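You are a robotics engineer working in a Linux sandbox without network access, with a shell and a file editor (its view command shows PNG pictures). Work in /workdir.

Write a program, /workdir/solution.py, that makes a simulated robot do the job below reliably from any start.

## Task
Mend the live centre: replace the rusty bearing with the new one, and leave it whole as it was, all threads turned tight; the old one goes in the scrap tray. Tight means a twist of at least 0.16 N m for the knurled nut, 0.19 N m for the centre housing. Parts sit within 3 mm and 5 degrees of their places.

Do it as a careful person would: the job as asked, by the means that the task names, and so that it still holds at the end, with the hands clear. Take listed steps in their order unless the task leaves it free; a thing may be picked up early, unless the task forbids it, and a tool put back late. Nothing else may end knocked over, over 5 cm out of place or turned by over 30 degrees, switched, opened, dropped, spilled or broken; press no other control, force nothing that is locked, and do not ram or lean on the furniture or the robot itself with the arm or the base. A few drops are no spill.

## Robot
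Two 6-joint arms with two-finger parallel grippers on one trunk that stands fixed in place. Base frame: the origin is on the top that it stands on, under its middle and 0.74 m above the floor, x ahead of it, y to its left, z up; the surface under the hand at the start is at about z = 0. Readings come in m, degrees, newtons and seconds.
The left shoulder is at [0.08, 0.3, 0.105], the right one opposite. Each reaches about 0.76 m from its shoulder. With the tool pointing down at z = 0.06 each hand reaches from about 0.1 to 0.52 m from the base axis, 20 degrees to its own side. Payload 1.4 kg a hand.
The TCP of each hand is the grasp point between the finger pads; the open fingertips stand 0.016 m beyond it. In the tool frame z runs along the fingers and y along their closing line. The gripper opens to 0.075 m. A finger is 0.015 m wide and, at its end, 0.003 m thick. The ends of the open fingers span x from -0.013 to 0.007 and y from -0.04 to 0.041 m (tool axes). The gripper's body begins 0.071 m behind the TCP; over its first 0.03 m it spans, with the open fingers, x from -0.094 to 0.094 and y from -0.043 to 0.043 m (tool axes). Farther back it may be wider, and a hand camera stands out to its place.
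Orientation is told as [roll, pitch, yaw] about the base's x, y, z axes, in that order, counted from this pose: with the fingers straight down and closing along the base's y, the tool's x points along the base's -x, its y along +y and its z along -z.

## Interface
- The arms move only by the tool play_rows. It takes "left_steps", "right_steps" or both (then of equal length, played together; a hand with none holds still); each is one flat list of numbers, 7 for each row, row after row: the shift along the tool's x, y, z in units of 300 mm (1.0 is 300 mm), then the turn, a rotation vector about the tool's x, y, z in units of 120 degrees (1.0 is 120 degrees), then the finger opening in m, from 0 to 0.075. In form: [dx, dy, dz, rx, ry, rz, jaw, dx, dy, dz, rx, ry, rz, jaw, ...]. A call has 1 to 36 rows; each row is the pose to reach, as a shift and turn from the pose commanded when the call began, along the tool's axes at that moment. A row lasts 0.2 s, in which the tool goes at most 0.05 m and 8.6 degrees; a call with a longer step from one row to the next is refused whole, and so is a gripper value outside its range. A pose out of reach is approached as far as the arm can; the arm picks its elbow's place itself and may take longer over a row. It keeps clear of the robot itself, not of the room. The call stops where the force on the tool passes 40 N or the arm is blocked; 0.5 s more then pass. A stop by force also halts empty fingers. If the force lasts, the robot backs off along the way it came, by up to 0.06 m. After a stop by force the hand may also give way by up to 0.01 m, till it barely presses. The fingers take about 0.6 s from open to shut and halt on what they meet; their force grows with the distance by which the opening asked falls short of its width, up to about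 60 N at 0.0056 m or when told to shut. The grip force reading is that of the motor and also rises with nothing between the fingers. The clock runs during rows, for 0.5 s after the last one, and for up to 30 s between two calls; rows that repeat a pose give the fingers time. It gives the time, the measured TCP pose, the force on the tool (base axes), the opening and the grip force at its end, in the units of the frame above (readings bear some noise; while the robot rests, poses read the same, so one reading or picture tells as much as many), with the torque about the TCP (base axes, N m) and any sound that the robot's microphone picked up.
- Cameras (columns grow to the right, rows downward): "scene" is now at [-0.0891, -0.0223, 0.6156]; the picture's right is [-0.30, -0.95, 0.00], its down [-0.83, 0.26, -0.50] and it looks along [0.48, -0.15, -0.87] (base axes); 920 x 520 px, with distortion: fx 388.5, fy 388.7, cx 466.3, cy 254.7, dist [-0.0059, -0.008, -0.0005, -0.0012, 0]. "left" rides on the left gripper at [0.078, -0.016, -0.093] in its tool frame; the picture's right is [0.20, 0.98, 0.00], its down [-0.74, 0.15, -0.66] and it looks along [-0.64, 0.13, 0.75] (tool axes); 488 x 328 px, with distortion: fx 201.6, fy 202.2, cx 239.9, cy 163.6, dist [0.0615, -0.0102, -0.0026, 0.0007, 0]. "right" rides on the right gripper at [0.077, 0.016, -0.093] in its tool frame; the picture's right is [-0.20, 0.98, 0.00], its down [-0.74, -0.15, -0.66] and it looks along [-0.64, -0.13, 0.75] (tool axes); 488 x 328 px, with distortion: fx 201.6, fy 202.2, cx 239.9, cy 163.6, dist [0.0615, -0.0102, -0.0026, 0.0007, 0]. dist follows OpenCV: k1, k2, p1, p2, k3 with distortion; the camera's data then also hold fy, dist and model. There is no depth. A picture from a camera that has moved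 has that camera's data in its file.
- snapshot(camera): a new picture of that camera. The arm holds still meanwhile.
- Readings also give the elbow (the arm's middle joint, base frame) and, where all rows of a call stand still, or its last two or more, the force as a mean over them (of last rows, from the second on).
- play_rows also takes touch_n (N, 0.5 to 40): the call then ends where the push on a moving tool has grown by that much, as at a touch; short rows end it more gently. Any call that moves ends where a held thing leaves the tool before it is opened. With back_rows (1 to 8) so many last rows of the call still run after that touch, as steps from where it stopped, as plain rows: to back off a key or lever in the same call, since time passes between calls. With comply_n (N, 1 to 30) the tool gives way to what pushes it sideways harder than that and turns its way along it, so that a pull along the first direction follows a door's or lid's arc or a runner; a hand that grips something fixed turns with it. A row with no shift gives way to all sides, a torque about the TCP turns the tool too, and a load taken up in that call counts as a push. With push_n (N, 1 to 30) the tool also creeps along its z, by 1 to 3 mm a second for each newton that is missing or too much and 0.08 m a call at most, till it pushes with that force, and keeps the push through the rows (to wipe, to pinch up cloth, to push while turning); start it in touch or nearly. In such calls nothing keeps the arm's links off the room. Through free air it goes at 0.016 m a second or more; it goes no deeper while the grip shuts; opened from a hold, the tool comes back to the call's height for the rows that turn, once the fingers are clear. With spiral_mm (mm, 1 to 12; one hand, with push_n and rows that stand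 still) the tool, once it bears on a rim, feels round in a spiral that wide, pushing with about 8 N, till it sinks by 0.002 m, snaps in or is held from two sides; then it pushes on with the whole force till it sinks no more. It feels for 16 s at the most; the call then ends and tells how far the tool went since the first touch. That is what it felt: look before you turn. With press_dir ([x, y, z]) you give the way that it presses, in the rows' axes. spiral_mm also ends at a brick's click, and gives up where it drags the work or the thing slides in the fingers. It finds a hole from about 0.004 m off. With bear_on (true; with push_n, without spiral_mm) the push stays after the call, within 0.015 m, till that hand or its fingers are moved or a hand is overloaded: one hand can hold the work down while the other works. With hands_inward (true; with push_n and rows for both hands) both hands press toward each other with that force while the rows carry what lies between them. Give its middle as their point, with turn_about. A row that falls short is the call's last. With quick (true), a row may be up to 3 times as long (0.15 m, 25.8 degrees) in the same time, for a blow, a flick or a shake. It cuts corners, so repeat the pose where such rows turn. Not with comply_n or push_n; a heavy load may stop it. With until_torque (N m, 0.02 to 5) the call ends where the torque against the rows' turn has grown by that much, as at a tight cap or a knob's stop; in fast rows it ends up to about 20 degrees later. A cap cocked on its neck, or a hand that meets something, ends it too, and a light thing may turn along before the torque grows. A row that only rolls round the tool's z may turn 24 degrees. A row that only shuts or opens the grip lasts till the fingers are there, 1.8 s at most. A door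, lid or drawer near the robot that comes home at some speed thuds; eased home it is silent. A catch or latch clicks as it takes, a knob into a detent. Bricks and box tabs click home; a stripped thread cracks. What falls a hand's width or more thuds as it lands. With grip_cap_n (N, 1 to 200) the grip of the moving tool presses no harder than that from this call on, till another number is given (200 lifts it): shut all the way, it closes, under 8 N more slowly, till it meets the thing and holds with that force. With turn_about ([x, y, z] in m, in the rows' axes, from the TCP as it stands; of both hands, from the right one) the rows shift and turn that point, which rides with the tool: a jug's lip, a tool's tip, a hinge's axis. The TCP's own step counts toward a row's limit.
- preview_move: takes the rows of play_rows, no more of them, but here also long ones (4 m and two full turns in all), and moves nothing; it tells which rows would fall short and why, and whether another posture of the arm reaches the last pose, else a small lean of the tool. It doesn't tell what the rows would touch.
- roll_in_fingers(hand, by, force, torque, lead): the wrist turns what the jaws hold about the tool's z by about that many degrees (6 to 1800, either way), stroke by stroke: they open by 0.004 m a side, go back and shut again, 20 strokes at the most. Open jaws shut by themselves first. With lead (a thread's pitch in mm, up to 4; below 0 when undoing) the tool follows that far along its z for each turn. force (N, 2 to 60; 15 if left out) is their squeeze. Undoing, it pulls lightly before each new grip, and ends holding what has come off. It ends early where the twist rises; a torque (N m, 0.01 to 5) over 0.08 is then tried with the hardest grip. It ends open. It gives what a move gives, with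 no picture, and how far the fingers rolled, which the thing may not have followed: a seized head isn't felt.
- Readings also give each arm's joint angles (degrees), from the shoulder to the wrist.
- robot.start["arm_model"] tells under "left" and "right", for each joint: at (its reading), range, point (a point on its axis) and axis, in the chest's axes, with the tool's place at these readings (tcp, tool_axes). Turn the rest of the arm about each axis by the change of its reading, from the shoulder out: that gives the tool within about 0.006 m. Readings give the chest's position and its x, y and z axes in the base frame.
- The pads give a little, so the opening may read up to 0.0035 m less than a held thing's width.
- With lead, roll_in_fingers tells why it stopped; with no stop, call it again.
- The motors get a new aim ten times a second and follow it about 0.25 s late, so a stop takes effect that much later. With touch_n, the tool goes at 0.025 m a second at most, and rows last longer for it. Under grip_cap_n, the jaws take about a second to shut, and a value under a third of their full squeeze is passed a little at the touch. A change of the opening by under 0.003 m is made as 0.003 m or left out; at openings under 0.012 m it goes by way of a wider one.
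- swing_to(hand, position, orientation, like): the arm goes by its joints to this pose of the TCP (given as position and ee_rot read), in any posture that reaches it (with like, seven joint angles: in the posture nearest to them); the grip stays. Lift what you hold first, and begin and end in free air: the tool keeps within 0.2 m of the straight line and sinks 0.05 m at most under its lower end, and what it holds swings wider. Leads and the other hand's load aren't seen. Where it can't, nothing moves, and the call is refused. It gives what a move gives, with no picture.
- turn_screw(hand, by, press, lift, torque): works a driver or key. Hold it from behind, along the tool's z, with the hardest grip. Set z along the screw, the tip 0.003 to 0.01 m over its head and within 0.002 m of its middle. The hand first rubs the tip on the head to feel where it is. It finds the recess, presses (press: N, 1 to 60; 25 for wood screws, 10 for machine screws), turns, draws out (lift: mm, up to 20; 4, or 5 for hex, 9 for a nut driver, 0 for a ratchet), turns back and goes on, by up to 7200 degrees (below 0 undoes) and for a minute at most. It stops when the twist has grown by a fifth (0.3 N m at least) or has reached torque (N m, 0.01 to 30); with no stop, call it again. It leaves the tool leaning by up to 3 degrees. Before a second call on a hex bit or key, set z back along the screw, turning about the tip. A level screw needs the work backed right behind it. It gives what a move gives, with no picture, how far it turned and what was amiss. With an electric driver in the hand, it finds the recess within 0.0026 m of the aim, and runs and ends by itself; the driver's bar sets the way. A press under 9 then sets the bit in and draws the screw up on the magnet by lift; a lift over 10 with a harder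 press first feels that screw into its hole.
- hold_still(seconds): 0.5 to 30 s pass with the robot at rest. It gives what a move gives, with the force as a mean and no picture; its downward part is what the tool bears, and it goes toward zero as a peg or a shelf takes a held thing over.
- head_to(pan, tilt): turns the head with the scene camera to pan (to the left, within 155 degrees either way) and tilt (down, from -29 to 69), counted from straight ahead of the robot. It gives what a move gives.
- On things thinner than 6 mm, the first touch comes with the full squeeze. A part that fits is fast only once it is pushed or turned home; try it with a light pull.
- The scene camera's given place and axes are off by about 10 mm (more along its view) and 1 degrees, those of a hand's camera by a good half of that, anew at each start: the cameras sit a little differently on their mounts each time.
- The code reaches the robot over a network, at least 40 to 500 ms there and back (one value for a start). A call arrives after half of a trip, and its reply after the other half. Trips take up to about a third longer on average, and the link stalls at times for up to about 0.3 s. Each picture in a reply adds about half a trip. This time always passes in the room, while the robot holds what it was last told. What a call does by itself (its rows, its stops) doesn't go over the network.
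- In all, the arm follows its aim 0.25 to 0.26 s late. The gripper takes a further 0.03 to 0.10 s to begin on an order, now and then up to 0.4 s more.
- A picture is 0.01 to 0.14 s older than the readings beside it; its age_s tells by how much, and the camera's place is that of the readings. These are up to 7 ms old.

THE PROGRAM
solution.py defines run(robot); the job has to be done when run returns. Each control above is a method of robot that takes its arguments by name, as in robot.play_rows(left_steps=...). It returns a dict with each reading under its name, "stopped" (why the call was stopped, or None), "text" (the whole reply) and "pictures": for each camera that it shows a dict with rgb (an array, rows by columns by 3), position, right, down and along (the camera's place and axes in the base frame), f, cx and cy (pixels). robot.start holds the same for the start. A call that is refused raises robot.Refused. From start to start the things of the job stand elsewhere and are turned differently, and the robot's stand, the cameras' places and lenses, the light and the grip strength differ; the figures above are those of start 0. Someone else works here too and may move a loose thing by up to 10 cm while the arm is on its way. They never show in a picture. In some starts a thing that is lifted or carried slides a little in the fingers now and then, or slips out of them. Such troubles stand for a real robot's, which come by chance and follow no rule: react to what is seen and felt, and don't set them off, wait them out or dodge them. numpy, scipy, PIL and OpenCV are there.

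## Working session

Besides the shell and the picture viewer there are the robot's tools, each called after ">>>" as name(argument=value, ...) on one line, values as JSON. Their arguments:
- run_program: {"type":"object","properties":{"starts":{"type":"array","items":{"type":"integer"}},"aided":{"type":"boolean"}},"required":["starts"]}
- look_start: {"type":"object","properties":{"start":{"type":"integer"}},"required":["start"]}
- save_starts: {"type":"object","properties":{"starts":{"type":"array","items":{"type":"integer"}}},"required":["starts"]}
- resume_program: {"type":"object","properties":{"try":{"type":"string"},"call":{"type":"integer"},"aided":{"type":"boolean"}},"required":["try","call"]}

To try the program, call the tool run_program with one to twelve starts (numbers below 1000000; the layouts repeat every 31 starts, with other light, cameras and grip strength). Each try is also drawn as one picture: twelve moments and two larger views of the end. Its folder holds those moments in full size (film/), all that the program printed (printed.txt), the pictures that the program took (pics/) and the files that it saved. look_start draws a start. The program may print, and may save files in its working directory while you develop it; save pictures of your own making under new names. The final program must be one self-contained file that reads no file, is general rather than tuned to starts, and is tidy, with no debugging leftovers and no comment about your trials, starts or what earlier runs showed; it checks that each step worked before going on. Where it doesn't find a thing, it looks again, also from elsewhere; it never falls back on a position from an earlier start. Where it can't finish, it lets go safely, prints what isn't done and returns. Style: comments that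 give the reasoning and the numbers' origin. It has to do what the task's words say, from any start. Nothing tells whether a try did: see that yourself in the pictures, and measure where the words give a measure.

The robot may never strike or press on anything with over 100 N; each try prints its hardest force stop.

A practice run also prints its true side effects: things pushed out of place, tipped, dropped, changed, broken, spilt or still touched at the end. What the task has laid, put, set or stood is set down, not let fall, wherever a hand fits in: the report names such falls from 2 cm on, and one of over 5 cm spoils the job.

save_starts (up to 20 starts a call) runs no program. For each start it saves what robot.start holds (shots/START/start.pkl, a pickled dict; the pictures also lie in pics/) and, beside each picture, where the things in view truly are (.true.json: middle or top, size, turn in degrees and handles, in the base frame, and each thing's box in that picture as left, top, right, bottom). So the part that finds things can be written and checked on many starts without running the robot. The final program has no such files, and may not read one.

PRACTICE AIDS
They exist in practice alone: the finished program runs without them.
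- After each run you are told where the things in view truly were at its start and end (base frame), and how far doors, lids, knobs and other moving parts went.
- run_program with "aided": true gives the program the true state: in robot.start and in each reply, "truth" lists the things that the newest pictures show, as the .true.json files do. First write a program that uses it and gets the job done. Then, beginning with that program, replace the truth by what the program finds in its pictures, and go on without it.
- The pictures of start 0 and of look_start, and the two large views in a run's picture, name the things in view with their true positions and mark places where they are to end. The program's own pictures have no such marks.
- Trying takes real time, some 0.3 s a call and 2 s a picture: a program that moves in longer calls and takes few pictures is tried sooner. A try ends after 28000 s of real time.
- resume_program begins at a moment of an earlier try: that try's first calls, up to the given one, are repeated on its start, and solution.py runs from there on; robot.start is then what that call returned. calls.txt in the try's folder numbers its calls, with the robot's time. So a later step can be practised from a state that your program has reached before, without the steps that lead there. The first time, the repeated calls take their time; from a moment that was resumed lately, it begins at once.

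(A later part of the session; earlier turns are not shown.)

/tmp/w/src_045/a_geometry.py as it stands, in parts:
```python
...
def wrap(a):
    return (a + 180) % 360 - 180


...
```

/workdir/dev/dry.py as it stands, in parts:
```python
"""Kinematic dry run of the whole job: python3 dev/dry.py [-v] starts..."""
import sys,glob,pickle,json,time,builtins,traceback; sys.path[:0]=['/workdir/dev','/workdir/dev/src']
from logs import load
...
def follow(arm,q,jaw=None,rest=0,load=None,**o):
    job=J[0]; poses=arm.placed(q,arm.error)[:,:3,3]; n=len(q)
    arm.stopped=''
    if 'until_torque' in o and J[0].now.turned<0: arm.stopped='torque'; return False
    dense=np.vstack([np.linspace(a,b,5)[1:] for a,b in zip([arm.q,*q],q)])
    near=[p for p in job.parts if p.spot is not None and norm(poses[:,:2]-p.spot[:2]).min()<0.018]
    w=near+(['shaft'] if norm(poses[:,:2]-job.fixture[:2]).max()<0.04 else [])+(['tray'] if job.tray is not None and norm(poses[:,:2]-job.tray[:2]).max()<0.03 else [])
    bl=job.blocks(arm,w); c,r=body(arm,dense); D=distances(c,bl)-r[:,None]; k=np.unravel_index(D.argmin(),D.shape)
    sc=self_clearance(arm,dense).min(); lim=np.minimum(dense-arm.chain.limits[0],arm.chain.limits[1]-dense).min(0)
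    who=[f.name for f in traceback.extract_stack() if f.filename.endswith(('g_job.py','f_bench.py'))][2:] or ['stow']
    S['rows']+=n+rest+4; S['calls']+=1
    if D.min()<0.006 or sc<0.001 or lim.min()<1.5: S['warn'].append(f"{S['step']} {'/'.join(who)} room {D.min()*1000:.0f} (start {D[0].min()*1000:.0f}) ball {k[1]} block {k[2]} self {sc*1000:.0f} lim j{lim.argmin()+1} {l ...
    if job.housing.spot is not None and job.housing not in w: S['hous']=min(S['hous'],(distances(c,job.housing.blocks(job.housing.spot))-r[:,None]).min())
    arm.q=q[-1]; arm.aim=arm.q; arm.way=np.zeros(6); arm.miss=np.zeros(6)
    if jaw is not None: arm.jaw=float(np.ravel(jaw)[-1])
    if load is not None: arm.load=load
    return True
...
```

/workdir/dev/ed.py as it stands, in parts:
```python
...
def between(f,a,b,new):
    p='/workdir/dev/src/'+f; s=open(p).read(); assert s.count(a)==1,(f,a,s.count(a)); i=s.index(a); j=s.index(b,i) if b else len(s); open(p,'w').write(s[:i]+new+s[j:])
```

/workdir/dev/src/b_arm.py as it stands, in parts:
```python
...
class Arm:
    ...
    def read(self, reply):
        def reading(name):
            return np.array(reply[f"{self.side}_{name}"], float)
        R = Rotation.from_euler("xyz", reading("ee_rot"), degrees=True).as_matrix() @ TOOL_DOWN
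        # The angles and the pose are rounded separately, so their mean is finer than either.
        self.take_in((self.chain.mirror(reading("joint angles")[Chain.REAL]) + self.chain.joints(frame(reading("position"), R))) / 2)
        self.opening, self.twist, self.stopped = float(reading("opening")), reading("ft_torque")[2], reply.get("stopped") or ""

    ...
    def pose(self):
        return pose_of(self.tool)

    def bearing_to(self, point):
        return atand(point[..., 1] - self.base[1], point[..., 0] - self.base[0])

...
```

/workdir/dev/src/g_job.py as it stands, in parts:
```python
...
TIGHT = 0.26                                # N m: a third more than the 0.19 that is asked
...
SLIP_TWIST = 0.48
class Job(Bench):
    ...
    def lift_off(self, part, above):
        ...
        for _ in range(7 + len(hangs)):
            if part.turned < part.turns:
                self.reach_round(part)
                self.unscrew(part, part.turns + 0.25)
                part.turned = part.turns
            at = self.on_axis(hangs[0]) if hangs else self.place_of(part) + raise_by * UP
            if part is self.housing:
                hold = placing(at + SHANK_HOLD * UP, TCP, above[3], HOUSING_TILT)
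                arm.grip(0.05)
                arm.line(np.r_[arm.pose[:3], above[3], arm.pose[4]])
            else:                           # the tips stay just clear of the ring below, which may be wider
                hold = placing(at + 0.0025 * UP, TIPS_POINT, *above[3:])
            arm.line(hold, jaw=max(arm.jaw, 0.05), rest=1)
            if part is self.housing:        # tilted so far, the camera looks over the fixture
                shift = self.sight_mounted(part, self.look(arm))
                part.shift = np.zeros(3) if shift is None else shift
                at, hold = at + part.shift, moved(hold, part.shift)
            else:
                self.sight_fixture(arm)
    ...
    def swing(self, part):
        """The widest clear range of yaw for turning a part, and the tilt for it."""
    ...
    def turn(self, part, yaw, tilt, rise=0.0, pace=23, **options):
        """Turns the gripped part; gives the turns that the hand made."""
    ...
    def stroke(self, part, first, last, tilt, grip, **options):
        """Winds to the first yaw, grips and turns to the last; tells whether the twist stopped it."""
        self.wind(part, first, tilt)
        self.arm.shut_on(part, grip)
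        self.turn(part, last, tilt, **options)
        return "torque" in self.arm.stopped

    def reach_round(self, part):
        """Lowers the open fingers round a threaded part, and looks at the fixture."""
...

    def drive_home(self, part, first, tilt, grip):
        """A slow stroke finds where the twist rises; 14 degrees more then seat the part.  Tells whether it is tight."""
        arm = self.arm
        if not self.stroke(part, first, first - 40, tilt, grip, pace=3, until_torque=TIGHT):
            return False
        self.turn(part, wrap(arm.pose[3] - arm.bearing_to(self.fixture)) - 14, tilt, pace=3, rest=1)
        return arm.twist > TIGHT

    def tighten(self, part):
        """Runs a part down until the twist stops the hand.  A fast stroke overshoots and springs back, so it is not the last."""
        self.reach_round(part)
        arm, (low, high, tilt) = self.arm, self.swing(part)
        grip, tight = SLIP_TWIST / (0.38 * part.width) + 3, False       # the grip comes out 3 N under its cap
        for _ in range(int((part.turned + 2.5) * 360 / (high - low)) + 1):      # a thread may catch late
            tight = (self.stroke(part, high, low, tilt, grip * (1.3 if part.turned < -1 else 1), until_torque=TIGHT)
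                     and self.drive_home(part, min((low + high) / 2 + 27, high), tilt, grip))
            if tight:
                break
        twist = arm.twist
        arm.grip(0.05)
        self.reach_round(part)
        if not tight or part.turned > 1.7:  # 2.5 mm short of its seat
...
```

```bash
cd /workdir; cat dev/src/e_things.py
```

```text
from d_vision import *


# ---------------------------------------------------------------- the things, as measured in pictures

PITCH = 0.0015                              # of both threads
SHOULDER, SHAFT_TOP = 0.114, 0.126          # between these heights the shaft is the nut's thinner thread
TIP = 0.016                                 # the fingertips stand this far beyond the TCP
TIP_HALF = 0.006                            # half their width
PLATE, PLATE_TOP = (0.045, 0.062), 0.010
CLAMP, CLAMP_TOP = (0.026, 0.032), 0.034
TRAY, TRAY_TOP, TRAY_FLOOR = (0.065, 0.050), 0.025, 0.004
LEAFLET, LEAFLET_TOP, LEAFLET_LEAN = (0.210, 0.0755), 0.265, 29.5     # a sheet that leans back over its foot
LEAFLET_HEEL = 0.042                        # the foot goes this much farther back
BORE = 0.008
BEVEL = 0.00015                             # a ring's rounded edges show so far inside its corners
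RING_SLACK = (0.95, 0.3, 0.15)              # a flat top may mirror the dark hand or a lamp, so its lightness says little


@dataclass(eq=False)
class Part:
    """A ring of the stack.  Its frame is in the middle of its underside."""
    name: str
    radius: float
    height: float
    seat: float                             # the height of its underside when it is in place
    tint: tuple                             # of the band halfway across its top
    band: tuple = None                      # a polished ring mirrors the table but for this band of its top
    drop: float = 0                         # the band's colour goes so far down the sides
    turns: float = 0                        # of its thread
    turned: float = 0                       # how many of them are undone
    mounted: bool = True                    # on the shaft
    spot: np.ndarray = None                 # where it was last seen: under its waist, as low as it reaches
    axis: np.ndarray = None                 # given where it does not stand upright on the bare table
    not_at: tuple = ()                      # where it seemed to be, and could not be had
    shift: np.ndarray = None                # how far off the axis it seemed to be when it was on it
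    sure: bool = True                       # false after a fall, until the fingers have had it again
    weight, taper, reversible = 0.0, 0.0, True
    # How it may come to rest, as [height of its lowest point, level rotation vector]: flat on the
    # table, the tray's floor, the plate or another ring; leaning; or on its edge.
    LIES = np.roll(np.vstack([np.outer([0, TRAY_FLOOR, PLATE_TOP, 0.02], UP), circle(np.pi / 2, 0, 12, 0, 165),
                              *(circle(np.radians(18 * k), 0, 2 + 4 * k) for k in (1, 2, 3, 4))]), 1, 1)

    @property
    def balls(self):
        return np.c_[circle(self.radius - 0.006, self.height / 2, 4), [0.007] * 4]

    @property
    def width(self):
        return 2 * self.radius

    @property
    def gape(self):                         # the opening for going round it
        return self.width + 0.018

    @property
    def waist(self):
        return self.height / 2

    def waist_height(self, axis):
        """Over its lowest point."""
        return self.radius * norm(axis[..., :2]) + self.waist * np.abs(axis[..., 2])

    def lying(self, values):
        """Its frames for [spot, level rotation vector]."""
        M = nudge(values @ np.eye(5, 6))
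        M[..., :3, 3] += self.waist_height(M[..., :3, 2])[..., None] * UP - self.waist * M[..., :3, 2]
        return M

    def askew(self, yaw):
        """The share of its axis that lies along the closing line of a hand with this yaw."""
        return np.abs(about(2, yaw)[..., 1] @ self.axis)

    def pick_up(self):
        self.spot, self.axis, self.not_at, self.mounted, self.sure = None, None, (), False, True

    def lose(self):
        self.spot, self.axis, self.not_at = None, None, (*self.not_at, self.spot)

    def fall_on_shaft(self):
        self.pick_up()
        self.mounted, self.turned, self.sure = True, self.turns, False

    def blocks(self, at):
        if self.axis is None:
            return self.upright_blocks(at)
        long = self.height / 2 * norm(self.axis[:2]) + self.radius * abs(self.axis[2])
        return [block(at + (self.height / 2 - self.waist) * self.axis, (long, self.radius), 0,
                      at[2] + 2 * self.waist_height(self.axis), atand(self.axis[1], self.axis[0]))]

    def upright_blocks(self, at):
        return [block(at, radius=self.radius, top=at[2] + self.height)]

    def tumbled_shape(self):
        """As it looks on any ground and from any side.  Spots inside its wall always show on it."""
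        r, h = self.radius - BEVEL, self.height
        face = ([arc(self.band[1], h, 0, 330, 12, HUE), arc(self.band[0], h, 0, 315, 8, HUE, (-1, 0))] if self.band and not self.drop
                else [arc(0.006 if self.turns else BORE - 0.0003, h, 0, 315, 8, ANY)])
        return Shape(lambda eye: np.vstack([arc(r, 0, -75, 75, 12, ANY), arc(r, h, 105, 255, 12, ANY), flanks(eye, r, 0, h, 5, ANY), *face]),
                     circle(np.mean(self.band), h, 12) if self.band else circle((r + BORE) / 2, h / 2, 12), self.tint, RING_SLACK, round=True)

    def shape(self, ground=TABLE, on_shaft=False):
        r, h = self.radius, self.height
        inner, outer = self.band or (BORE, r)
        far = 115 if on_shaft else 172      # the shaft hides the far side
        if self.band:
            edges = [arc(outer, h - self.drop, -75, 75, 12, HUE), arc(outer, h, 95, far, 6, HUE), arc(outer, h, -far, -95, 6, HUE)]
            if inner > BORE + 0.001 or not on_shaft:
                edges.append(arc(inner, h, -75, 75, 7, HUE, (-1, 0)))
            if not on_shaft:
                edges.append(arc(inner, h - self.drop, 110, 250, 6, HUE, (-1, 0)))
        else:
            edges = [arc(r - BEVEL, BEVEL, -80, 80, 14, ground), arc(r - BEVEL, h - BEVEL, -70, 70, 5, ANY),
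                     arc(r - BEVEL, h - BEVEL, 95, far, 7, ground), arc(r - BEVEL, h - BEVEL, -far, -95, 7, ground)]
        return Shape(lambda eye: np.vstack(edges), circle((inner + outer) / 2, h, 12, -far, far), self.tint, RING_SLACK, round=True)


class Housing(Part):
    weight, taper, width, gape = 7.5, 0.008, 0.0237, 0.06       # the width is the shank's, where it is held
    SHANK, BAND, BODY = 0.011, (0.051, 0.079), 0.093
    waist, reversible, LIES = np.mean(BAND), False, np.roll(circle(np.pi / 2, 0, 48), 1, 1)

    @property
    def balls(self):
        return np.array([[0, 0, z, self.radius + 0.003] for z in (0.02, 0.05, 0.08)])

    def upright_blocks(self, at):
        return [block(at, radius=self.radius, top=at[2] + self.BODY), block(at, radius=self.SHANK, top=at[2] + self.height)]

    def tumbled_shape(self):
        upright = self.shape()
        return Shape(lambda eye: np.vstack([upright.outline(eye), flanks(eye, self.radius, 0, self.BAND[0], 8, ANY), arc(self.radius, 0, -70, 70, 8, ANY)]),
                     upright.spots, self.tint, RING_SLACK, round=True)

    def shape(self, ground=TABLE, on_shaft=False):
        r, (low, high) = self.radius, self.BAND

        def outline(eye):
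            return np.vstack([flanks(eye, r, low, high, 8, DARK), arc(r, low, -70, 70, 14, DARK, (0, -1)),
                              arc(r, high, -70, 70, 14, DARK, (0, 1)), arc(0.0096, self.height, 100, 260, 8, ANY, (0.7, 0.7)),
                              flanks(eye, 0.0116, self.BODY + 0.01, self.height, 8, ANY, 0.0017)])
        spots = np.vstack([circle(r, z, 5, -60, 60) for z in (low + 0.007, high - 0.007)])
        return Shape(outline, spots, self.tint, round=True)


def parts():
    """The housing, the rings from the top down as the leaflet shows them, and the new bearing."""
    return [Housing("centre housing", 0.0235, 0.156, 0.046, (-1.0, -0.1, -0.03), turns=3.3),
            Part("knurled nut", 0.0147, 0.012, 0.115, (-0.8, -0.36, -0.09), turns=6.1),
            Part("green seal", 0.014, 0.008, 0.106, (-0.3, -0.47, 0.45)),
            Part("red bearing", 0.016, 0.009, 0.097, (-0.25, 0.38, -0.35), band=(0.0105, 0.0133)),
            Part("distance ring", 0.012, 0.008, 0.089, (-0.9, -0.3, -0.08)),
            Part("thrust race", 0.016, 0.012, 0.077, (-0.1, -0.3, -0.07), band=(0.0082, 0.0158), drop=0.0027),
            Part("brass spacer", 0.013, 0.014, 0.063, (-0.2, 0.8, 0.22)),
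            Part("rusty bearing", 0.0175, 0.011, 0.052, (-0.8, 0.25, -0.1)),
            Part("new bearing", 0.0175, 0.011, 0.052, (-0.2, -0.82, -0.11), band=(0.0106, 0.0148), mounted=False)]


def rummage(view, part, places):
    """The best match of a part that has come to rest anyhow, at one of these places."""
    shape, eye, turned_over = part.tumbled_shape(), view.frame[:3, 3], frame(part.height * UP, about(0, 180))

    def place(values):                      # a ring's two faces are alike, so the one that shows counts as its top
        M = inverse(view.frame) @ part.lying(values)
        return np.where((part.reversible & (facing_share(M) < 0))[..., None, None], M @ turned_over, M)

    def facing_share(M):
        return (-(M[..., :3, 2] * M[..., :3, 3]).sum(-1) - part.waist) / norm(M[..., :3, 3])

    def edge_on(M):                         # seen so, a ring is a box, and fits on any straight edge
        return part.reversible & (facing_share(M) < 0.3)

    # Every lie is tried on the rays to the 300 places where its colour stands out most.
    places = places[::1 if part.reversible else 5] + part.radius / 2 * UP
    like = likeness(view.layers[..., :3], shape.tint, shape.slack) * view.open * (1 - view.layers[..., 3])
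    inner, outer = (view.sample(like, view.pixels(apply(inverse(view.frame), places)[:, None] + circle(k * part.radius, 0, 12))).mean(-1)
                    for k in (0.75, 1.7))
    rays, lies = places[np.argsort(0.6 * outer - inner)[:300]] - eye, np.c_[np.zeros((len(part.LIES), 2)), part.LIES]
    heights = apply(part.lying(lies), part.waist * UP[None])[:, 0, 2]
    guesses = (lies + (eye + rays[:, None] * ((heights - eye[2]) / rays[:, 2:])[..., None]) @ np.diag([1, 1, 0, 0, 0])[:3]).reshape(-1, 5)
    placed = shape.facing(place(guesses))
    score = (contrast_score(view, shape, shape.outline(np.array([0.1, 0, 0.1])), placed, view.gap) + colour_score(view, shape, placed)
             - 0.15 * edge_on(placed) - 0.05 * guesses[:, 3:].any(1))
    matches = []
    for _ in range(6):
        best = guesses[score.argmax()]
        matches.append(match(view, shape, place, best, [0.002, 0.002, 0.004, 0.15, 0.15], view.gap, tries=400))
        matches[-1].outline -= 0.2 * edge_on(place(matches[-1].values))
        score[(norm(guesses[:, :2] - best[:2]) < 0.012) & (norm(guesses[:, 3:] - best[3:]) < 0.3)] = -9
    return max(matches, key=lambda m: 2 * m.merit + m.outline + m.contrast + m.colour)


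def fixture_outline(eye):
    """The dark plate and the bright top of the clamp, where the live centre does not hide them."""
    column = [block((0, 0), radius=0.026, top=0.14), block((0, 0), radius=0.013, top=0.2)]
    clamp = block((0, 0), CLAMP, 0.002, CLAMP_TOP + 0.001)
    return np.vstack([unhidden(box_outline(eye, PLATE, PLATE_TOP, 0, 16, TABLE), eye, column + [clamp]),
                      unhidden(box_outline(eye, CLAMP, CLAMP_TOP, CLAMP_TOP, 10, LIGHT), eye, column)])


def on_leaflet(across, up):
    """A point of the leaflet's front, whose frame has its y pointing away from the reader."""
    return stack(across * LEAFLET[0], (2 * up - 1) * LEAFLET[1], up * LEAFLET_TOP)


def leaflet_outline(eye):
    edges = [straight(on_leaflet(-1, 0), on_leaflet(1, 0), (0, -1, 0), 24, TABLE, 0.02)]
    for side in (-1, 1):                    # seen from beyond its end, a side stands before the foot
        kind = LIGHT if side * eye[0] > LEAFLET[0] else TABLE
        edges.append(straight(on_leaflet(side, 0), on_leaflet(side, 0.55), (side, 0, 0), 12, kind))
    return np.vstack(edges)


def feet_outline(eye):
    """The robot's two foot plates, without the stretches that the arms hide."""
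    edges = box_outline(eye, FOOT, 0.002, 0.002, 20, TABLE)
    edges = edges[(edges[:, 1] > 0.05) | (edges[:, 0] < -0.03) & (edges[:, 1] < -0.04)]
    edges[:, :2] += (0.06, -0.3)
    return np.vstack([edges, edges * [1, -1, 1, 1, -1, 1, 1, -1, 1, 1]])


def finger_points(opening, side, points):
    """Points of a finger, given in mm with y counted from its pad."""
    return (np.array(points) / 1000 + [0, opening / 2, 0]) * [1, side, 1]


def fingers_outline(opening):
    edges = []
    for side in (-1, 1):
        tip, pad, heel, back, knee, root = finger_points(opening, side, [
            (5.1, 2.8, 16), (5.1, 0, 16), (-7.7, 0, 16), (-42.8, 1.5, -25), (5.1, 7.6, -10.9), (5.1, 21.9, -45)])
        out = np.array([0, side, 0])
        edges += [straight(tip, knee, out, 10, DARK), straight(knee, root, out, 14, DARK), straight(tip, pad, UP, 3, DARK, 0.35),
                  straight(pad, heel, -out, 4, DARK, 0.25), straight(heel, back, -out, 14, DARK)]
    return np.vstack(edges)


FINGER_HULLS = ([(5, 3, 16), (5, 0, 16), (-8, 0, 16), (5, 7.6, -11), (-43, 1.5, -25), (5, 0, -25)],
                [(5, 7.6, -11), (5, 0, -11), (-43, 1.5, -25), (6, 30, -60), (6, 0, -60), (-60, 3, -60)],
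                [(-70, -40, -60), (-70, 20, -60), (10, 20, -60), (10, -40, -60), (20, 20, -100), (20, -40, -100)])
FIXTURE = Shape(fixture_outline, lattice([-0.03, 0, 0.03], [-0.052, 0.052], [PLATE_TOP]) * [0.8, 0.9, 1], (-0.7, -0.37, -0.08))
SCRAP_TRAY = Shape(lambda eye: box_outline(eye, np.subtract(TRAY, 0.0015), TRAY_TOP, 0.002, 10, TABLE),
                   lattice([-0.048, 0, 0.048], [-0.034, 0, 0.034], [0.015]), (-0.3, 0.85, -0.15), (0.5, 0.35, 0.15))
LEAFLET_FRONT = Shape(leaflet_outline, on_leaflet(*lattice(np.linspace(-0.93, 0.93, 8), [0.03, 0.3, 0.65]).T), (0.35, -0.2, -0.05), (0.35, 0.13, 0.08))
```

```bash
cd /workdir; cat dev/src/f_bench.py
```

```text
from e_things import *


# ---------------------------------------------------------------- the bench: where things are

TIPS_POINT = np.array([-0.001, 0, TIP])     # between the fingertips, in the tool frame
TCP = np.zeros(3)
# The hand's three poses at the housing: on it, lifting it, and drawn back along the fingers to look at it.
LIFT, DRAWN_BACK = np.outer([0, 0.06, 0], UP), np.outer([0, 0, 0.085], UP)
TILTS = (0, -10, 10, -20, 20, -30, 30, -34, 40, 46)     # beyond these the gripper's body meets the table
# The merit that a match needs: as a rule; where any lie is allowed, which makes chance fits likelier;
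# and to rule out that a fallen part leans on something.
SURE, SURE_TUMBLED, SURE_FLAT = 0.5, 0.62, 0.8


class Bench:
    """Knows what stands where, looks for things, and takes the arms past them."""

    def __init__(self, robot):
        self.robot = robot
        self.arms = [Arm(robot, side) for side in ("left", "right")]
        self.parts = parts()
        self.housing, self.nut, *self.rings, self.rusty, self.new = self.parts
        self.fixture = self.tray = self.leaflet = None      # [x, y, z, yaw]
        self.arm = self.helper = self.free = self.wall = None
        self.stowed = set()

    # -- obstacles and ways

    def other(self, arm):
        return self.arms[arm is self.arms[0]]

    @property
    def sheet(self):
        return block(self.leaflet, LEAFLET, 0, LEAFLET_TOP, self.leaflet[3], LEAFLET_LEAN)

    @property
    def clamp(self):
        return block(self.fixture, CLAMP, 0, CLAMP_TOP, self.fixture[3])

    @property
    def feet(self):
        return [block(arm.base, FOOT, 0, FOOT_TOP) for arm in self.arms]

    def blocks(self, arm, without=()):
        other = self.other(arm)
        found = [*MAST, *self.feet,
                 block(other.base - [0.06, 0], (0.06, 0), 0.065 + arm.berth, 0.7),                 # the folded arm
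                 block(other.base + [0.1, 0], (0.12, 0), 0.09, 0.7, bottom=0.35), self.clamp, self.sheet, self.wall]
        if "plate" not in without:
            found.append(block(self.fixture, PLATE, 0, PLATE_TOP, self.fixture[3]))
        if self.tray is not None and "tray" not in without:
            found += [block(self.tray[:3] + (TRAY[k % 2] - 0.003) * out, (0, TRAY[1 - k % 2] - 0.003), 0.003, TRAY_TOP, self.tray[3] + 90 * k)
                      for k, out in enumerate(circle(1, 0, 4, self.tray[3]))]      # its four walls
        if "shaft" not in without:
            found += [block(self.fixture, radius=0.022, top=0.052), block(self.fixture, radius=BORE, top=SHAFT_TOP)]
        for part in self.parts:
            at = self.place_of(part)
            if at is not None and part not in without and not (part.mounted and "shaft" in without):
                found += part.blocks(at)
        return found

    def place_of(self, part):
        if any(arm.held is part for arm in self.arms):
            return None
        return self.on_axis(part.seat + part.turned * PITCH) if part.mounted else part.spot

    def on_axis(self, z):
        return np.r_[self.fixture[:2], z]

    def seeming_axis(self, part, z):
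        """Where a held part seems to be when it is on the axis; a ring goes by the last three that were gauged."""
        gauged = [part] if part is self.housing else [*self.rings, self.new]
        return self.on_axis(z) + np.median([p.shift for p in gauged if p.shift is not None][:3] or [TCP], 0)

    def least_tilt(self):
        """Over the shaft joint 4 may run out; a ring that is to stay level there is held with this tilt."""
        arm = self.arm
        upright = np.r_[self.on_axis(SHAFT_TOP + 0.027), arm.bearing_to(self.fixture), 0]
        return max(pose_of(arm.placed(arm.joints(upright), arm.error))[4], 0)

    def stance(self, arm, points, in_tool, without=(), **options):
        yaw, tilt, room = stances(arm, np.array(points), in_tool, self.blocks(arm, without), **options)
        say(f"  stance yaw_rel {wrap(yaw-arm.bearing_to(np.array(points[0]))):.0f} tilt {tilt:.0f} room {room*1000:.0f}")  #DEV
        if room < -0.003 - arm.berth:       # the balls stand out so far beyond the true hand
            raise Cramped("the hand has no room there")
        return yaw, tilt

    def go(self, arm, pose, **options):
        """Takes one arm to a pose, once the other is out of its way."""
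        self.stow(self.other(arm))
        self.stowed.discard(arm)
        arm.at_shaft = False
        self.travel(arm, pose, **options)

    def travel(self, arm, pose, **options):
        heavy = arm.held is self.housing    # it would swing in the fingers if it were tipped or hurried
        poses = route(arm, pose, self.blocks(arm), 0.6 if heavy else 1.0, heavy)
        for leg in np.split(poses, [-5] if heavy and len(poses) > 8 else []):   # a halt to feel if it has slid
            done = arm.follow(leg, **options)
            self.check_hold(arm)
            if not done and norm(arm.pose[:3] - leg[-1, :3]) > 0.015:
                raise Trouble("the arm was stopped on its way")

    def check_hold(self, arm):
        if arm.held and not arm.has(arm.held, slid=True):
            raise Trouble(f"the {arm.held.name} slipped out")
        if arm.held is self.housing and abs(arm.opening - arm.pinch) > 0.0009:  # 1 cm along its taper
            raise Trouble("it slid in the fingers")

    def stow(self, *arms):
        """Folds arms up and back, over their own feet and out of the head camera's view."""
        for arm in (a for a in arms if a not in self.stowed):
            # Never turned outward: there it would hide the table, or meet a wall.
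            inward = -np.sign(arm.base[1])
            bearing = inward * np.clip(inward * arm.bearing_to(arm.pose), 0, 15)
            self.travel(arm, np.r_[arm.base + 0.22 * about(2, bearing)[:2, 0], 0.41, bearing, 65], jaw=min(arm.jaw, 0.04), rest=1)
            self.stowed.add(arm)

    # -- pictures

    def snap(self, camera):
        return View(self.robot.snapshot(camera=camera)["pictures"][camera])

    def head_view(self, view):
        """The robot's own feet show how the head camera truly sits."""
        view.learn_table(np.vstack([circle(r, 0, 25, -110, 110) for r in (0.07, 0.085, 0.1)]))     # round the mast
        for arm in self.arms:
            for centre, radius in zip(*body(arm, arm.q)):
                view.hide(apply(inverse(view.frame), centre + 0.7 * radius * lattice(*[[-1, 1]] * 3)))
        told = view.frame
        feet = match(view, Shape(feet_outline), lambda x: inverse(told @ nudge(x)), np.zeros(6),
                     [0.008, 0.008, 0.014, 0.014, 0.014, 0.014], gap=4, tries=2500)
        say("  feet", feet)  #DEV
        if feet.merit > SURE:
            view.frame = told @ nudge(feet.values)
        keep_view(view, "head")  #DEV
        return view

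    def head_look(self, pan=0):
        self.robot.head_to(pan=pan, tilt=62)
        return self.head_view(self.snap("scene"))

    def survey(self):
        """A head picture of the whole table."""
        self.stow(*self.arms)
        return self.head_look()

    def look(self, arm):
        view = self.snap(arm.side)
        # The joints may have crept since the last reply; the picture tells where they stood.
        arm.take_in(arm.chain.joints(view.frame @ inverse(arm.told_camera)))
        view.frame, to_camera = arm.tool @ arm.camera, inverse(arm.camera)
        for side in (-1, 1):
            for hull in FINGER_HULLS:
                view.hide(apply(to_camera, finger_points(arm.opening, side, hull)))
        spots = self.free[self.in_sight(view, self.free, [block(a.base, FOOT, 0, 0.14) for a in self.arms])]
        view.learn_table(spots[norm(spots - view.frame[:3, 3]).argsort()], arm.table)
        arm.table = view.table
        keep_view(view, arm.side)  #DEV
        return view

    def in_sight(self, view, places, others):
        """Which places of the table are not behind the mast, the leaflet, the clamp or these other blocks."""
        rays = np.linspace(places + 0.008 * UP, view.frame[:3, 3], 20)[:-4]
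        return distances(rays, [*MAST, self.sheet, self.clamp, *others]).min((0, 2)) > 0

    def hide_held(self, arm, view):
        if arm.held:
            corners = np.vstack([circle(arm.held.radius + 0.001, z, 12) for z in (-0.001, arm.held.height + 0.001)])
            view.hide(apply(inverse(arm.camera) @ arm.grasp, corners))

    def find_camera(self, arm, view):
        """The fingers' outline shows how the hand camera truly sits on the gripper."""
        edges = fingers_outline(arm.opening)
        fingers = match(view, Shape(lambda eye: edges), lambda x: inverse(arm.told_camera @ nudge(x)), np.zeros(6),
                        [0.004, 0.004, 0.008, 0.008, 0.008, 0.008], gap=4, tries=3000)
        say("  fingers", arm.side, fingers)  #DEV
        if fingers.outline >= arm.camera_share:
            arm.camera, arm.camera_share = arm.told_camera @ nudge(fingers.values), fingers.outline

    def sight_fixture(self, arm):
        """Looks, and corrects the arm's joint offsets by where the fixture shows."""
        view = self.look(arm)
        clear = view.open.copy()
        self.hide_held(arm, view)
        fixture = frame(self.fixture[:3], about(2, self.fixture[3]))
        for widen in (1, 5):
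            doubt = arm.doubt + np.diag((widen * arm.DRIFT) ** 2)
            seen = match(view, FIXTURE, lambda e: inverse(arm.placed(arm.q, e) @ arm.camera) @ fixture, arm.steady, doubt,
                         gap=4, tries=500 if arm.calibrated and widen == 1 else 3000)
            if seen.merit > SURE and seen.outline > 0.7:
                before = arm.pose  #DEV
                arm.learn(seen.values, doubt, seen.doubt)
                say("  fixture", str(seen)[:26], arm.error * ([1] * 6 + [1e3] * 3 + [1, 1]), "shift", (arm.pose - before) * [1e3, 1e3, 1e3, 1, 1])  #DEV
                view.frame, view.open = arm.tool @ arm.camera, clear
                return view
            say("  fixture NOT SEEN", seen)  #DEV
        raise Trouble("the fixture does not show in the hand camera")

    def fit_held(self, arm, view, guess, doubt, tries=1200):
        """The held part's frame in the tool's, and the share of its outline that bears this out."""
        seen = match(view, arm.held.shape(ANY), lambda x: inverse(arm.camera) @ guess @ nudge(x), np.zeros(6), doubt, tries=tries)
        say("  held", arm.held.name, seen, tint_of(view, arm.held.shape(ANY), inverse(arm.camera) @ guess @ nudge(seen.values)))  #DEV
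        return guess @ nudge(seen.values), seen.outline     # its colour says little in the hand's shadow

    def sight_taken(self, arm, height_doubt):
        """The camera looks down at 40 degrees, so it cannot tell ahead from up.  While the ring still
        lies on the table its height is known, and a picture tells where it sits across the pads."""
        grasp, share = self.fit_held(arm, self.look(arm), arm.taken, [0.0025, 0.0005, height_doubt, 0.005, 0.005, 0.001])
        if share > 0.6:
            arm.grasp = arm.taken = grasp
        say("  taken", arm.grasp[:3, 3] * 1000)  #DEV

    def sight_held(self, arm, view):
        """Measures how far the held part has slid down; the housing may also have swung between the pads."""
        heavy = arm.held is self.housing
        grasp, share = self.fit_held(arm, view, arm.taken, [0.003, 0.0005, 0.002, 0.005, 0.07, 0.001] if heavy else
                                     [0.0004, 0.0003, 0.003, 0.005, 0.01, 0.001])
        if heavy and (share < 0.8 or abs(arm.opening - arm.pinch) > 0.0009):
            wider = self.fit_held(arm, view, arm.grasp, [0.012, 0.001, 0.02, 0.01, 0.15, 0.001], 6000)
            if wider[1] > max(share + 0.1, 0.65):
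                grasp, share = wider
                arm.taken = grasp
        if share > 0.65:
            arm.grasp = grasp
        arm.pinch = arm.opening
        say("  grasp", arm.grasp[:3, 3] * 1000, "level at", round(level_tilt(arm), 1))  #DEV
        check_held(arm)  #DEV

    def gauge(self, arm):
        """Half a pixel at the plate is millimetres at the shaft's top.  A held ring that is round the
        shaft is known to be on its axis, so it shows how far the camera is out up there."""
        arm.line(arm.pose)
        self.sight_fixture(arm)
        arm.held.shift = arm.held_at - self.on_axis(arm.held_at[2])
        say("  gauged", arm.held.name, arm.held.shift * 1000)  #DEV
        check_held(arm)  #DEV

    def sight_mounted(self, part, view):
        """How far from its expected place a part on the shaft shows; None if it does not show there."""
        at, shape = self.place_of(part), part.shape(ANY, on_shaft=True)
        seen = match(view, shape, standing(view), [*at, 0], [0.0015, 0.0015, 0.002, 1], tries=1000)
        say("  mounted", part.name, seen, "off", (seen.values[:3] - at) * 1000, tint_of(view, shape, standing(view)(seen.values)))  #DEV
        return seen.values[:3] - at if seen.merit > SURE and norm(seen.values[:2] - at[:2]) < 0.004 else None

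    # -- finding things

    def map_table(self):
        for arm in self.arms:
            view = View(self.robot.start["pictures"][arm.side])
            arm.told_camera, arm.table = inverse(arm.chain.forward(arm.q)) @ view.frame, np.median(view.tints, (0, 1))
            self.find_camera(arm, view)
        # The hands start close to the leaflet, so it is found before they move.
        if not (self.spy_work(self.head_view(View(self.robot.start["pictures"]["scene"])))
                or any(self.spy_work(self.head_look(pan)) for pan in (0, 25, -25, 50, -50))):
            raise Trouble("the live centre or its leaflet is not to be seen")
        # The plate lies square to the wall, which is somewhere behind the leaflet and both hands.
        out = about(2, self.fixture[3])[:, 0]
        out = out * np.sign(out @ (self.leaflet[:3] - self.fixture[:3]))
        corners = apply(frame(self.leaflet[:3], about(2, self.leaflet[3])), stack([-LEAFLET[0], LEAFLET[0]], LEAFLET[1] + LEAFLET_HEEL, 0))
        depth = max((corners @ out).max(), *((body(arm, arm.q)[0] @ out).max() + 0.06 for arm in self.arms))
        self.wall = block(out * (depth + 0.5), (0.5, 2), 0, 2, self.fixture[3])
        self.arm, self.helper = sorted(self.arms, key=lambda arm: norm(arm.base - self.fixture[:2]))
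        view = self.survey()
        self.spy_work(view)
        # Parts are put only where 45 mm round about is bare table.
        spots = lattice(np.arange(-0.15, 0.5, 0.015), np.arange(-0.75, 0.75, 0.015), [0])
        around = np.vstack([circle(r, 0, 12) for r in (0.01, 0.028, 0.045)])
        self.free = spots[view.sample(view.layers[..., 3], view.project(spots[:, None] + around)).min(1) > 0.55]
        self.spy_tray(view)
        self.spy(self.new, view)

    def spy_work(self, view):
        """Finds the fixture and the leaflet, anywhere in front of the robot."""
        places = lattice(np.arange(-0.15, 0.55, 0.008), np.arange(-0.7, 0.7, 0.008), [0], np.arange(0, 180, 15))
        fixture = sweep(view, FIXTURE, places, [0.004, 0.004, 0.001, 5], gap=2.5)
        places = lattice(np.arange(0.15, 0.65, 0.012), np.arange(-0.5, 0.5, 0.025), [0], np.arange(-170, 11, 4))
        leaflet = sweep(view, LEAFLET_FRONT, places, [0.012, 0.02, 0.001, 3], gap=3.5)
        say("  fixture", fixture, "\n  leaflet", leaflet)  #DEV
        if min(fixture.merit, leaflet.merit) > SURE:
            self.fixture, self.leaflet = fixture.values * [1, 1, 0, 1], leaflet.values * [1, 1, 0, 1]
        return min(fixture.merit, leaflet.merit) > SURE

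    def spy_tray(self, view):
        places = lattice(np.arange(-0.1, 0.65, 0.012), np.arange(-0.75, 0.75, 0.012), [0], np.arange(0, 180, 15))
        seen = sweep(view, SCRAP_TRAY, places, [0.008, 0.008, 0.004, 7], gap=4)
        say("  tray", seen)  #DEV
        if seen.colour > 0.55 and seen.outline > 0.4:
            self.tray = seen.values
            return True
        return False

    def spy(self, part, view):
        """Searches all that a picture shows of the table, but for the other parts' places and false alarms."""
        places = lattice(np.arange(-0.2, 0.6, 0.0035), np.arange(-0.8, 0.8, 0.0035), [0])
        places = places[view.shows(view.project(places + min(part.waist, part.radius) * UP))]
        places = places[distances(places, [*MAST, *self.feet, self.sheet, self.wall]).min(-1) > 0]
        alarms = [spot for spot in part.not_at if (norm(np.subtract(part.not_at, spot)) < 0.02).sum() > 1]      # once may be chance
        for spot in alarms + [other.spot for other in self.parts if other is not part and other.spot is not None]:
            places = places[norm(places[:, :2] - spot[:2]) > 0.016]
        if not len(places):
            return False
        seen = sweep(view, part.shape(), places @ np.eye(3, 4), [0.003, 0.003, 0.001, 1], view.gap)
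        say("  spy", part.name, seen, tint_of(view, part.shape(), standing(view)(seen.values)))  #DEV
        return self.judge(part, view, seen, places, SURE_TUMBLED)

    def judge(self, part, view, upright, places, least):
        """Goes by the match of the upright part, unless another lie at one of these places is better."""
        least = max(least, upright.merit + 0.1 * (part.axis is None))       # with more freedom it fits a little better anyway
        if upright.merit < (SURE if part.sure else SURE_FLAT) and self.spy_tumbled(part, view, places, least):
            return True
        if upright.merit > SURE:
            part.spot, part.axis = upright.values[:3], None
        return upright.merit > SURE

    def spy_tumbled(self, part, view, places, least):
        """Looks for a part in any lie, at those places that are on the table and near enough to make it out."""
        eye = view.frame[:3, 3]
        places = places[(norm(places - eye) < 2 * eye[2] + 0.1) & (KDTree(np.r_[self.free, [self.fixture[:3]]]).query(places)[0] < 0.09)]
        others = [b for other in self.parts if other is not part and self.place_of(other) is not None for b in other.blocks(self.place_of(other))]
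        places = places[self.in_sight(view, places, [self.wall, *others, *(block(arm.base, FOOT, 0, 0.01) for arm in self.arms)])]
        if len(places) < 10:
            return False
        seen = rummage(view, part, places)
        axis = part.lying(seen.values)[:3, 2]
        say("  rummage", part.name, seen, "lean", round(np.degrees(np.arccos(abs(axis[2])))))  #DEV
        if seen.merit > least:
            part.spot, part.sure = np.r_[seen.values[:2], max(seen.values[2], 0)], False
            part.axis = None if abs(axis[2]) > cosd(15) and part.spot[2] < 0.003 else axis     # the fit is good to so much
        return seen.merit > least

    def watch(self):
        """Someone may move the housing, the one loose thing that is tall enough to be in the arm's way."""
        part = self.housing
        if part.spot is not None and part.axis is None:
            view = self.head_look(round(0.4 * atand(part.spot[1], part.spot[0] + 0.09)))   # the feet stay in view
            if view.shows(view.project(part.spot + circle(part.radius, np.mean(part.BAND), 8))).all():
                seen = match(view, part.shape(), standing(view), [*part.spot[:2], 0, 0], [0.007, 0.007, 0.002, 1], gap=2)
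                say("  watch", seen)  #DEV
                if seen.merit < SURE:
                    self.spy(part, view)

    def is_bare(self, arm, view, spot):
        """Whether the table is empty for 35 mm round a spot, as far as it shows past the held part."""
        self.hide_held(arm, view)
        pixels = view.project(spot + np.vstack([circle(r, 0, int(r * 1500)) for r in np.arange(0.005, 0.036, 0.005)]))
        table = view.sample(view.layers[..., 3], pixels)[view.shows(pixels)]
        say("  bare", len(table), [int((table < t).sum()) for t in (0.02, 0.05, 0.1, 0.2, 0.3, 0.5)])  #DEV
        return (table < 0.05).sum() < 6     # even half a ring covers more of the 207 points

    def search(self, spy, name, near, height=0.16):
        """Looks with the hand from here, with the head, and with the hand from all over the table."""
        print(f"Looking for the {name}.")
        for arm in self.arms:
            if arm not in self.stowed and spy(self.look(arm)):
                return
        if spy(self.survey()) or any(spy(self.head_look(np.copysign(35, near[1]) * side)) for side in (1, -1)):
            return
        posts = lattice(np.arange(-0.08, 0.4, 0.14), np.arange(-0.63, 0.7, 0.14), [height])
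        posts = posts[norm(posts[:, None, :2] - self.free[:, :2]).min(1) < 0.07]
        posts = np.c_[posts, stances(self.arm, posts[:, None], TCP, self.blocks(self.arm), give=40)]
        posts = posts[posts[:, 5] > 0.015]
        viewed = posts[:, :2] + (height - 0.03) * about(2, posts[:, 3])[:, :2, 0]     # the camera looks ahead of the fingers
        for post in posts[norm(viewed - near[:2]).argsort()][:10]:
            with suppress(Trouble):
                self.go(self.arm, post[:5], rest=1)
                if spy(self.look(self.arm)):
                    return
        raise Trouble(f"the {name} is not to be found")

    # -- choosing places

    def free_spots(self, arms, apart):
        """Bare spots within reach, and how far each is from where the arms work with ease."""
        spots = self.free
        for arm in arms:
            spots = spots[np.abs(norm(spots[:, :2] - arm.base) - 0.28) < 0.13]
            spots = spots[distances(spots + 0.001 * UP, self.blocks(arm)).min(1) > apart]
        return spots, sum(np.maximum(np.abs(norm(spots[:, :2] - arm.base) - 0.29) - 0.08, 0)
                          + 0.003 * np.maximum(np.abs(arm.bearing_to(spots)) - 80, 0) for arm in arms)

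    def ring_spots(self, arms, count=1):
        """The handiest free spots: near the fixture, with room to put a ring and take it again."""
        spots, strain = self.free_spots(arms, 0.045)
        cost = norm(spots - self.fixture[:3]) + 3 * strain
        spots, cost = spots[cost.argsort()][:200], np.sort(cost)[:200]
        room = AMPLE
        for arm in arms:
            yaw, _, spare = stances(arm, spots[:, None] + np.outer([0.002, 0.04], UP), TIPS_POINT, self.blocks(arm), yaws=np.arange(-60, 61, 30)).T
            room, cost = np.minimum(room, spare), cost + 0.0007 * np.abs(yaw - arm.bearing_to(spots))
        cost += 8 * (AMPLE - room)
        chosen = []
        for k in cost.argsort():
            if len(chosen) < count and room[k] > 0.005 and all(norm(spots[k] - c) > 0.06 for c in chosen):
                chosen.append(spots[k])
        if not chosen:
            raise Trouble("there is no free place on the table")
        return chosen

    def housing_spot(self, arm, tilt):
        """The housing topples at a touch, so it goes where the arm will keep farthest from it."""
        held, arm.held = arm.held, None
        ends = self.ring_spots([arm], 7) + [p[:3] for p in (self.tray, self.new.spot) if p is not None]
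        ways = np.linspace(self.on_axis(0.16), np.array(ends) + 0.02 * UP, 6)
        poses = stack(*np.moveaxis(ways, -1, 0), arm.bearing_to(ways), 0).reshape(-1, 5)
        swing = stack(*self.on_axis(0.13), arm.bearing_to(self.fixture) + np.linspace(-120, 120, 12), 0)
        centres, radii = body(arm, arm.chain.joints(tool_frame(np.r_[poses, swing])))
        arm.held = held
        spots, strain = self.free_spots([arm], 0.07)
        spare = np.array([(distances(centres, self.housing.blocks(spot)).min(-1) - radii).min(-1) for spot in spots]).clip(max=0.07)
        room = stances(arm, spots[:, None] + LIFT, arm.grasp[:3, 3] + DRAWN_BACK, self.blocks(arm), (tilt,), np.arange(-40, 41, 20))[:, 2]
        score = 3 * room.clip(max=0.02) + spare.min(1) + 2 * spare.mean(1) - 0.04 * norm(spots - self.fixture[:3]) - 0.3 * strain
        if not len(spots) or room[score.argmax()] < 0:
            raise Trouble("there is no free place for the housing")
        say("  housing spot", spots[score.argmax()], room[score.argmax()], spare[score.argmax()].min())  #DEV
        return spots[score.argmax()]


def level_tilt(arm):
    """The tilt of the tool at which the held part is level."""
    return float(atand(-arm.grasp[0, 2], -arm.grasp[2, 2]))
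```

```bash
cd /workdir; python3 - <<'E'
import sys; sys.path.insert(0,'/workdir/dev')
from ed import *
between('g_job.py','    def drive_home(','        arm.grip(0.05)\n        self.reach_round(part)\n        if not tight','''    def drive_home(self, part, first, tilt, grip):
        """A slow stroke finds where the twist rises; 14 degrees more then seat the part.  Tells whether it rose."""
        rose = self.stroke(part, first, first - 40, tilt, grip, pace=3, until_torque=TIGHT)
        if rose:
            self.turn(part, wrap(self.arm.pose[3] - self.arm.bearing_to(self.fixture)) - 14, tilt, pace=3, rest=1)
        return rose

    def tighten(self, part):
        """Runs a part down until the twist stops the hand.  A fast stroke overshoots and springs back, so it is not the last."""
        self.reach_round(part)
        arm, (low, high, tilt) = self.arm, self.swing(part)
        grip, stops = SLIP_TWIST / (0.38 * part.width) + 3, 0           # the grip comes out 3 N under its cap
        for _ in range(int((max(part.turned, 0) + 2.5) * 360 / (high - low)) + 3):      # a thread may catch late
            stopped = (self.stroke(part, high, low, tilt, grip * (1.3 if part.turned < -1 else 1), until_torque=TIGHT)
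                       and self.drive_home(part, min((low + high) / 2 + 27, high), tilt, grip))
            stops = stops + 1 if stopped else 0
            # A side load may hide 0.15 N m of the twist from the reading, so three stops running count as well.
            twist, tight = arm.twist, stopped and (arm.twist > TIGHT or stops == 3)
            if tight:
                break
''')
s=open('/workdir/dev/dry.py').read()
s=s.replace("    arm.stopped=''\n","    arm.stopped=''; arm.twist=0.4\n")
open('/workdir/dev/dry.py','w').write(s)
E
sed -n '/def drive_home/,/def give_up/p' dev/src/g_job.py; (python3 dev/dry.py $(seq 0 15) > /tmp/w/dryA.txt 2>&1 &) ; timeout 560 python3 dev/dry.py $(seq 16 30) > /tmp/w/dryB.txt 2>&1; sleep 20; grep -v "^   " /tmp/w/dryA.txt /tmp/w/dryB.txt | cut -c1-150
```

```text
    def drive_home(self, part, first, tilt, grip):
        """A slow stroke finds where the twist rises; 14 degrees more then seat the part.  Tells whether it rose."""
        rose = self.stroke(part, first, first - 40, tilt, grip, pace=3, until_torque=TIGHT)
        if rose:
            self.turn(part, wrap(self.arm.pose[3] - self.arm.bearing_to(self.fixture)) - 14, tilt, pace=3, rest=1)
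        return rose

    def tighten(self, part):
        """Runs a part down until the twist stops the hand.  A fast stroke overshoots and springs back, so it is not the last."""
        self.reach_round(part)
        arm, (low, high, tilt) = self.arm, self.swing(part)
        grip, stops = SLIP_TWIST / (0.38 * part.width) + 3, 0           # the grip comes out 3 N under its cap
        for _ in range(int((max(part.turned, 0) + 2.5) * 360 / (high - low)) + 3):      # a thread may catch late
            stopped = (self.stroke(part, high, low, tilt, grip * (1.3 if part.turned < -1 else 1), until_torque=TIGHT)
                       and self.drive_home(part, min((low + high) / 2 + 27, high), tilt, grip))
            stops = stops + 1 if stopped else 0
            # A side load may hide 0.15 N m of the twist from the reading, so three stops running count as well.
            twist, tight = arm.twist, stopped and (arm.twist > TIGHT or stops == 3)
            if tight:
                break
        arm.grip(0.05)
        self.reach_round(part)
        if not tight or part.turned > 1.7:  # 2.5 mm short of its seat
            part.turned = part.turned if tight else part.turns
            part.sure = False
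            raise Trouble("it sticks on its thread" if tight else "it turns without getting tight")
        part.turned = 0
        arm.line(np.r_[self.on_axis(0.237 if part is self.housing else 0.158), arm.pose[3:]])
        print(f"The {part.name} is tight: it stood a twist of {twist:.2f} N m.")

    def give_up(self, trouble):
/tmp/w/dryA.txt:0 right ok t~637 calls 327 looks 39 cpu 17 swing {'cen': (-65, 60, 8), 'knu': (-115, 115, 0)} hous 42 [('cen', 'r', 135, -690), ('rus'
/tmp/w/dryA.txt:1 left ok t~609 calls 321 looks 39 cpu 17 swing {'cen': (-65, 65, 8), 'knu': (-125, 125, 0)} hous 22 [('cen', 'l', 180, 510), ('rus', 
/tmp/w/dryA.txt:2 right ok t~595 calls 297 looks 39 cpu 16 swing {'cen': (-115, 115, 0), 'knu': (-125, 125, 0)} hous 22 [('cen', 'r', 135, -585), ('ru
/tmp/w/dryA.txt:3 left ok t~610 calls 311 looks 42 cpu 18 swing {'cen': (-120, 125, 0), 'knu': (-120, 125, 0)} hous 29 [('cen', 'l', 255, 405), ('rus'
/tmp/w/dryA.txt:4 right ok t~599 calls 311 looks 40 cpu 17 swing {'cen': (-90, 90, 0), 'knu': (-125, 125, 0)} hous 20 [('cen', 'r', 240, -480), ('rus'
/tmp/w/dryA.txt:5 right ok t~639 calls 336 looks 39 cpu 15 swing {'cen': (-60, 60, 8), 'knu': (-110, 110, 0)} hous 19 [('cen', 'r', 390, -525), ('rus'
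/tmp/w/dryA.txt:6 right ok t~595 calls 306 looks 39 cpu 15 swing {'cen': (-90, 90, 0), 'knu': (-125, 125, 0)} hous 25 [('cen', 'r', 60, 105), ('rus', 
/tmp/w/dryA.txt:7 right ok t~600 calls 311 looks 40 cpu 16 swing {'cen': (-90, 90, 0), 'knu': (-125, 125, 0)} hous 20 [('cen', 'r', 240, -480), ('rus'
/tmp/w/dryA.txt:8 left ok t~609 calls 311 looks 42 cpu 17 swing {'cen': (-120, 125, 0), 'knu': (-120, 125, 0)} hous 28 [('cen', 'l', 240, 420), ('rus'
/tmp/w/dryA.txt:9 right ok t~605 calls 300 looks 39 cpu 16 swing {'cen': (-120, 120, 0), 'knu': (-120, 120, 0)} hous 31 [('cen', 'r', 165, -555), ('ru
/tmp/w/dryA.txt:10 right ok t~636 calls 327 looks 39 cpu 18 swing {'cen': (-65, 60, 8), 'knu': (-115, 115, 0)} hous 26 [('cen', 'r', 300, -630), ('rus
/tmp/w/dryA.txt:11 right ok t~631 calls 330 looks 39 cpu 17 swing {'cen': (-60, 60, 8), 'knu': (-115, 115, 0)} hous 19 [('cen', 'r', 330, -420), ('rus
/tmp/w/dryA.txt:12 right ok t~600 calls 312 looks 39 cpu 16 swing {'cen': (-80, 75, 8), 'knu': (-125, 125, 0)} hous 27 [('cen', 'r', 120, -645), ('rus
/tmp/w/dryA.txt:13 right ok t~637 calls 336 looks 39 cpu 16 swing {'cen': (-60, 60, 8), 'knu': (-110, 110, 0)} hous 19 [('cen', 'r', 390, -525), ('rus
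/tmp/w/dryA.txt:14 left ok t~609 calls 311 looks 42 cpu 14 swing {'cen': (-120, 125, 0), 'knu': (-120, 125, 0)} hous 29 [('cen', 'l', 225, 435), ('rus
/tmp/w/dryA.txt:15 right ok t~602 calls 309 looks 39 cpu 14 swing {'cen': (-80, 80, 0), 'knu': (-125, 125, 0)} hous 20 [('cen', 'r', 315, -525), ('rus
/tmp/w/dryB.txt:16 right ok t~604 calls 300 looks 39 cpu 16 swing {'cen': (-120, 120, 0), 'knu': (-120, 120, 0)} hous 29 [('cen', 'r', 180, -555), ('r
/tmp/w/dryB.txt:17 right ok t~635 calls 330 looks 39 cpu 16 swing {'cen': (-60, 60, 8), 'knu': (-115, 115, 0)} hous 20 [('cen', 'r', 330, -540), ('rus
/tmp/w/dryB.txt:18 right ok t~604 calls 300 looks 39 cpu 15 swing {'cen': (-120, 120, 0), 'knu': (-120, 120, 0)} hous 42 [('cen', 'r', 165, -555), ('r
/tmp/w/dryB.txt:19 right ok t~599 calls 306 looks 39 cpu 15 swing {'cen': (-90, 90, 0), 'knu': (-125, 125, 0)} hous 20 [('cen', 'r', 330, -570), ('rus
/tmp/w/dryB.txt:20 left ok t~607 calls 321 looks 39 cpu 16 swing {'cen': (-65, 65, 8), 'knu': (-125, 125, 0)} hous 34 [('cen', 'l', 195, 465), ('rus',
/tmp/w/dryB.txt:21 left ok t~614 calls 311 looks 42 cpu 16 swing {'cen': (-120, 125, 0), 'knu': (-120, 125, 0)} hous 22 [('cen', 'l', 165, 495), ('rus
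/tmp/w/dryB.txt:22 left ok t~615 calls 321 looks 39 cpu 16 swing {'cen': (-65, 65, 8), 'knu': (-125, 125, 0)} hous 24 [('cen', 'l', 135, 600), ('rus',
/tmp/w/dryB.txt:23 right ok t~623 calls 327 looks 39 cpu 17 swing {'cen': (-65, 60, 8), 'knu': (-115, 115, 0)} hous 27 [('cen', 'r', 345, -465), ('rus
/tmp/w/dryB.txt:24 right ok t~617 calls 310 looks 42 cpu 17 swing {'cen': (-115, 115, 0), 'knu': (-125, 125, 0)} hous 22 [('cen', 'r', 165, -615), ('r
/tmp/w/dryB.txt:25 right ok t~589 calls 297 looks 39 cpu 16 swing {'cen': (-115, 115, 0), 'knu': (-125, 125, 0)} hous 19 [('cen', 'r', 390, -480), ('r
/tmp/w/dryB.txt:26 left ok t~615 calls 311 looks 42 cpu 18 swing {'cen': (-120, 125, 0), 'knu': (-120, 125, 0)} hous 29 [('cen', 'l', 225, 435), ('rus
/tmp/w/dryB.txt:27 right ok t~581 calls 294 looks 39 cpu 17 swing {'cen': (-120, 115, 0), 'knu': (-125, 125, 0)} hous 22 [('cen', 'r', 135, -600), ('r
/tmp/w/dryB.txt:28 left ok t~616 calls 311 looks 42 cpu 17 swing {'cen': (-120, 125, 0), 'knu': (-120, 125, 0)} hous 22 [('cen', 'l', 180, 480), ('rus
/tmp/w/dryB.txt:29 right ok t~590 calls 297 looks 39 cpu 16 swing {'cen': (-115, 115, 0), 'knu': (-125, 125, 0)} hous 19 [('cen', 'r', 390, -480), ('r
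/tmp/w/dryB.txt:30 right ok t~596 calls 297 looks 39 cpu 14 swing {'cen': (-115, 115, 0), 'knu': (-125, 125, 0)} hous 19 [('cen', 'r', 420, -495), ('r
```

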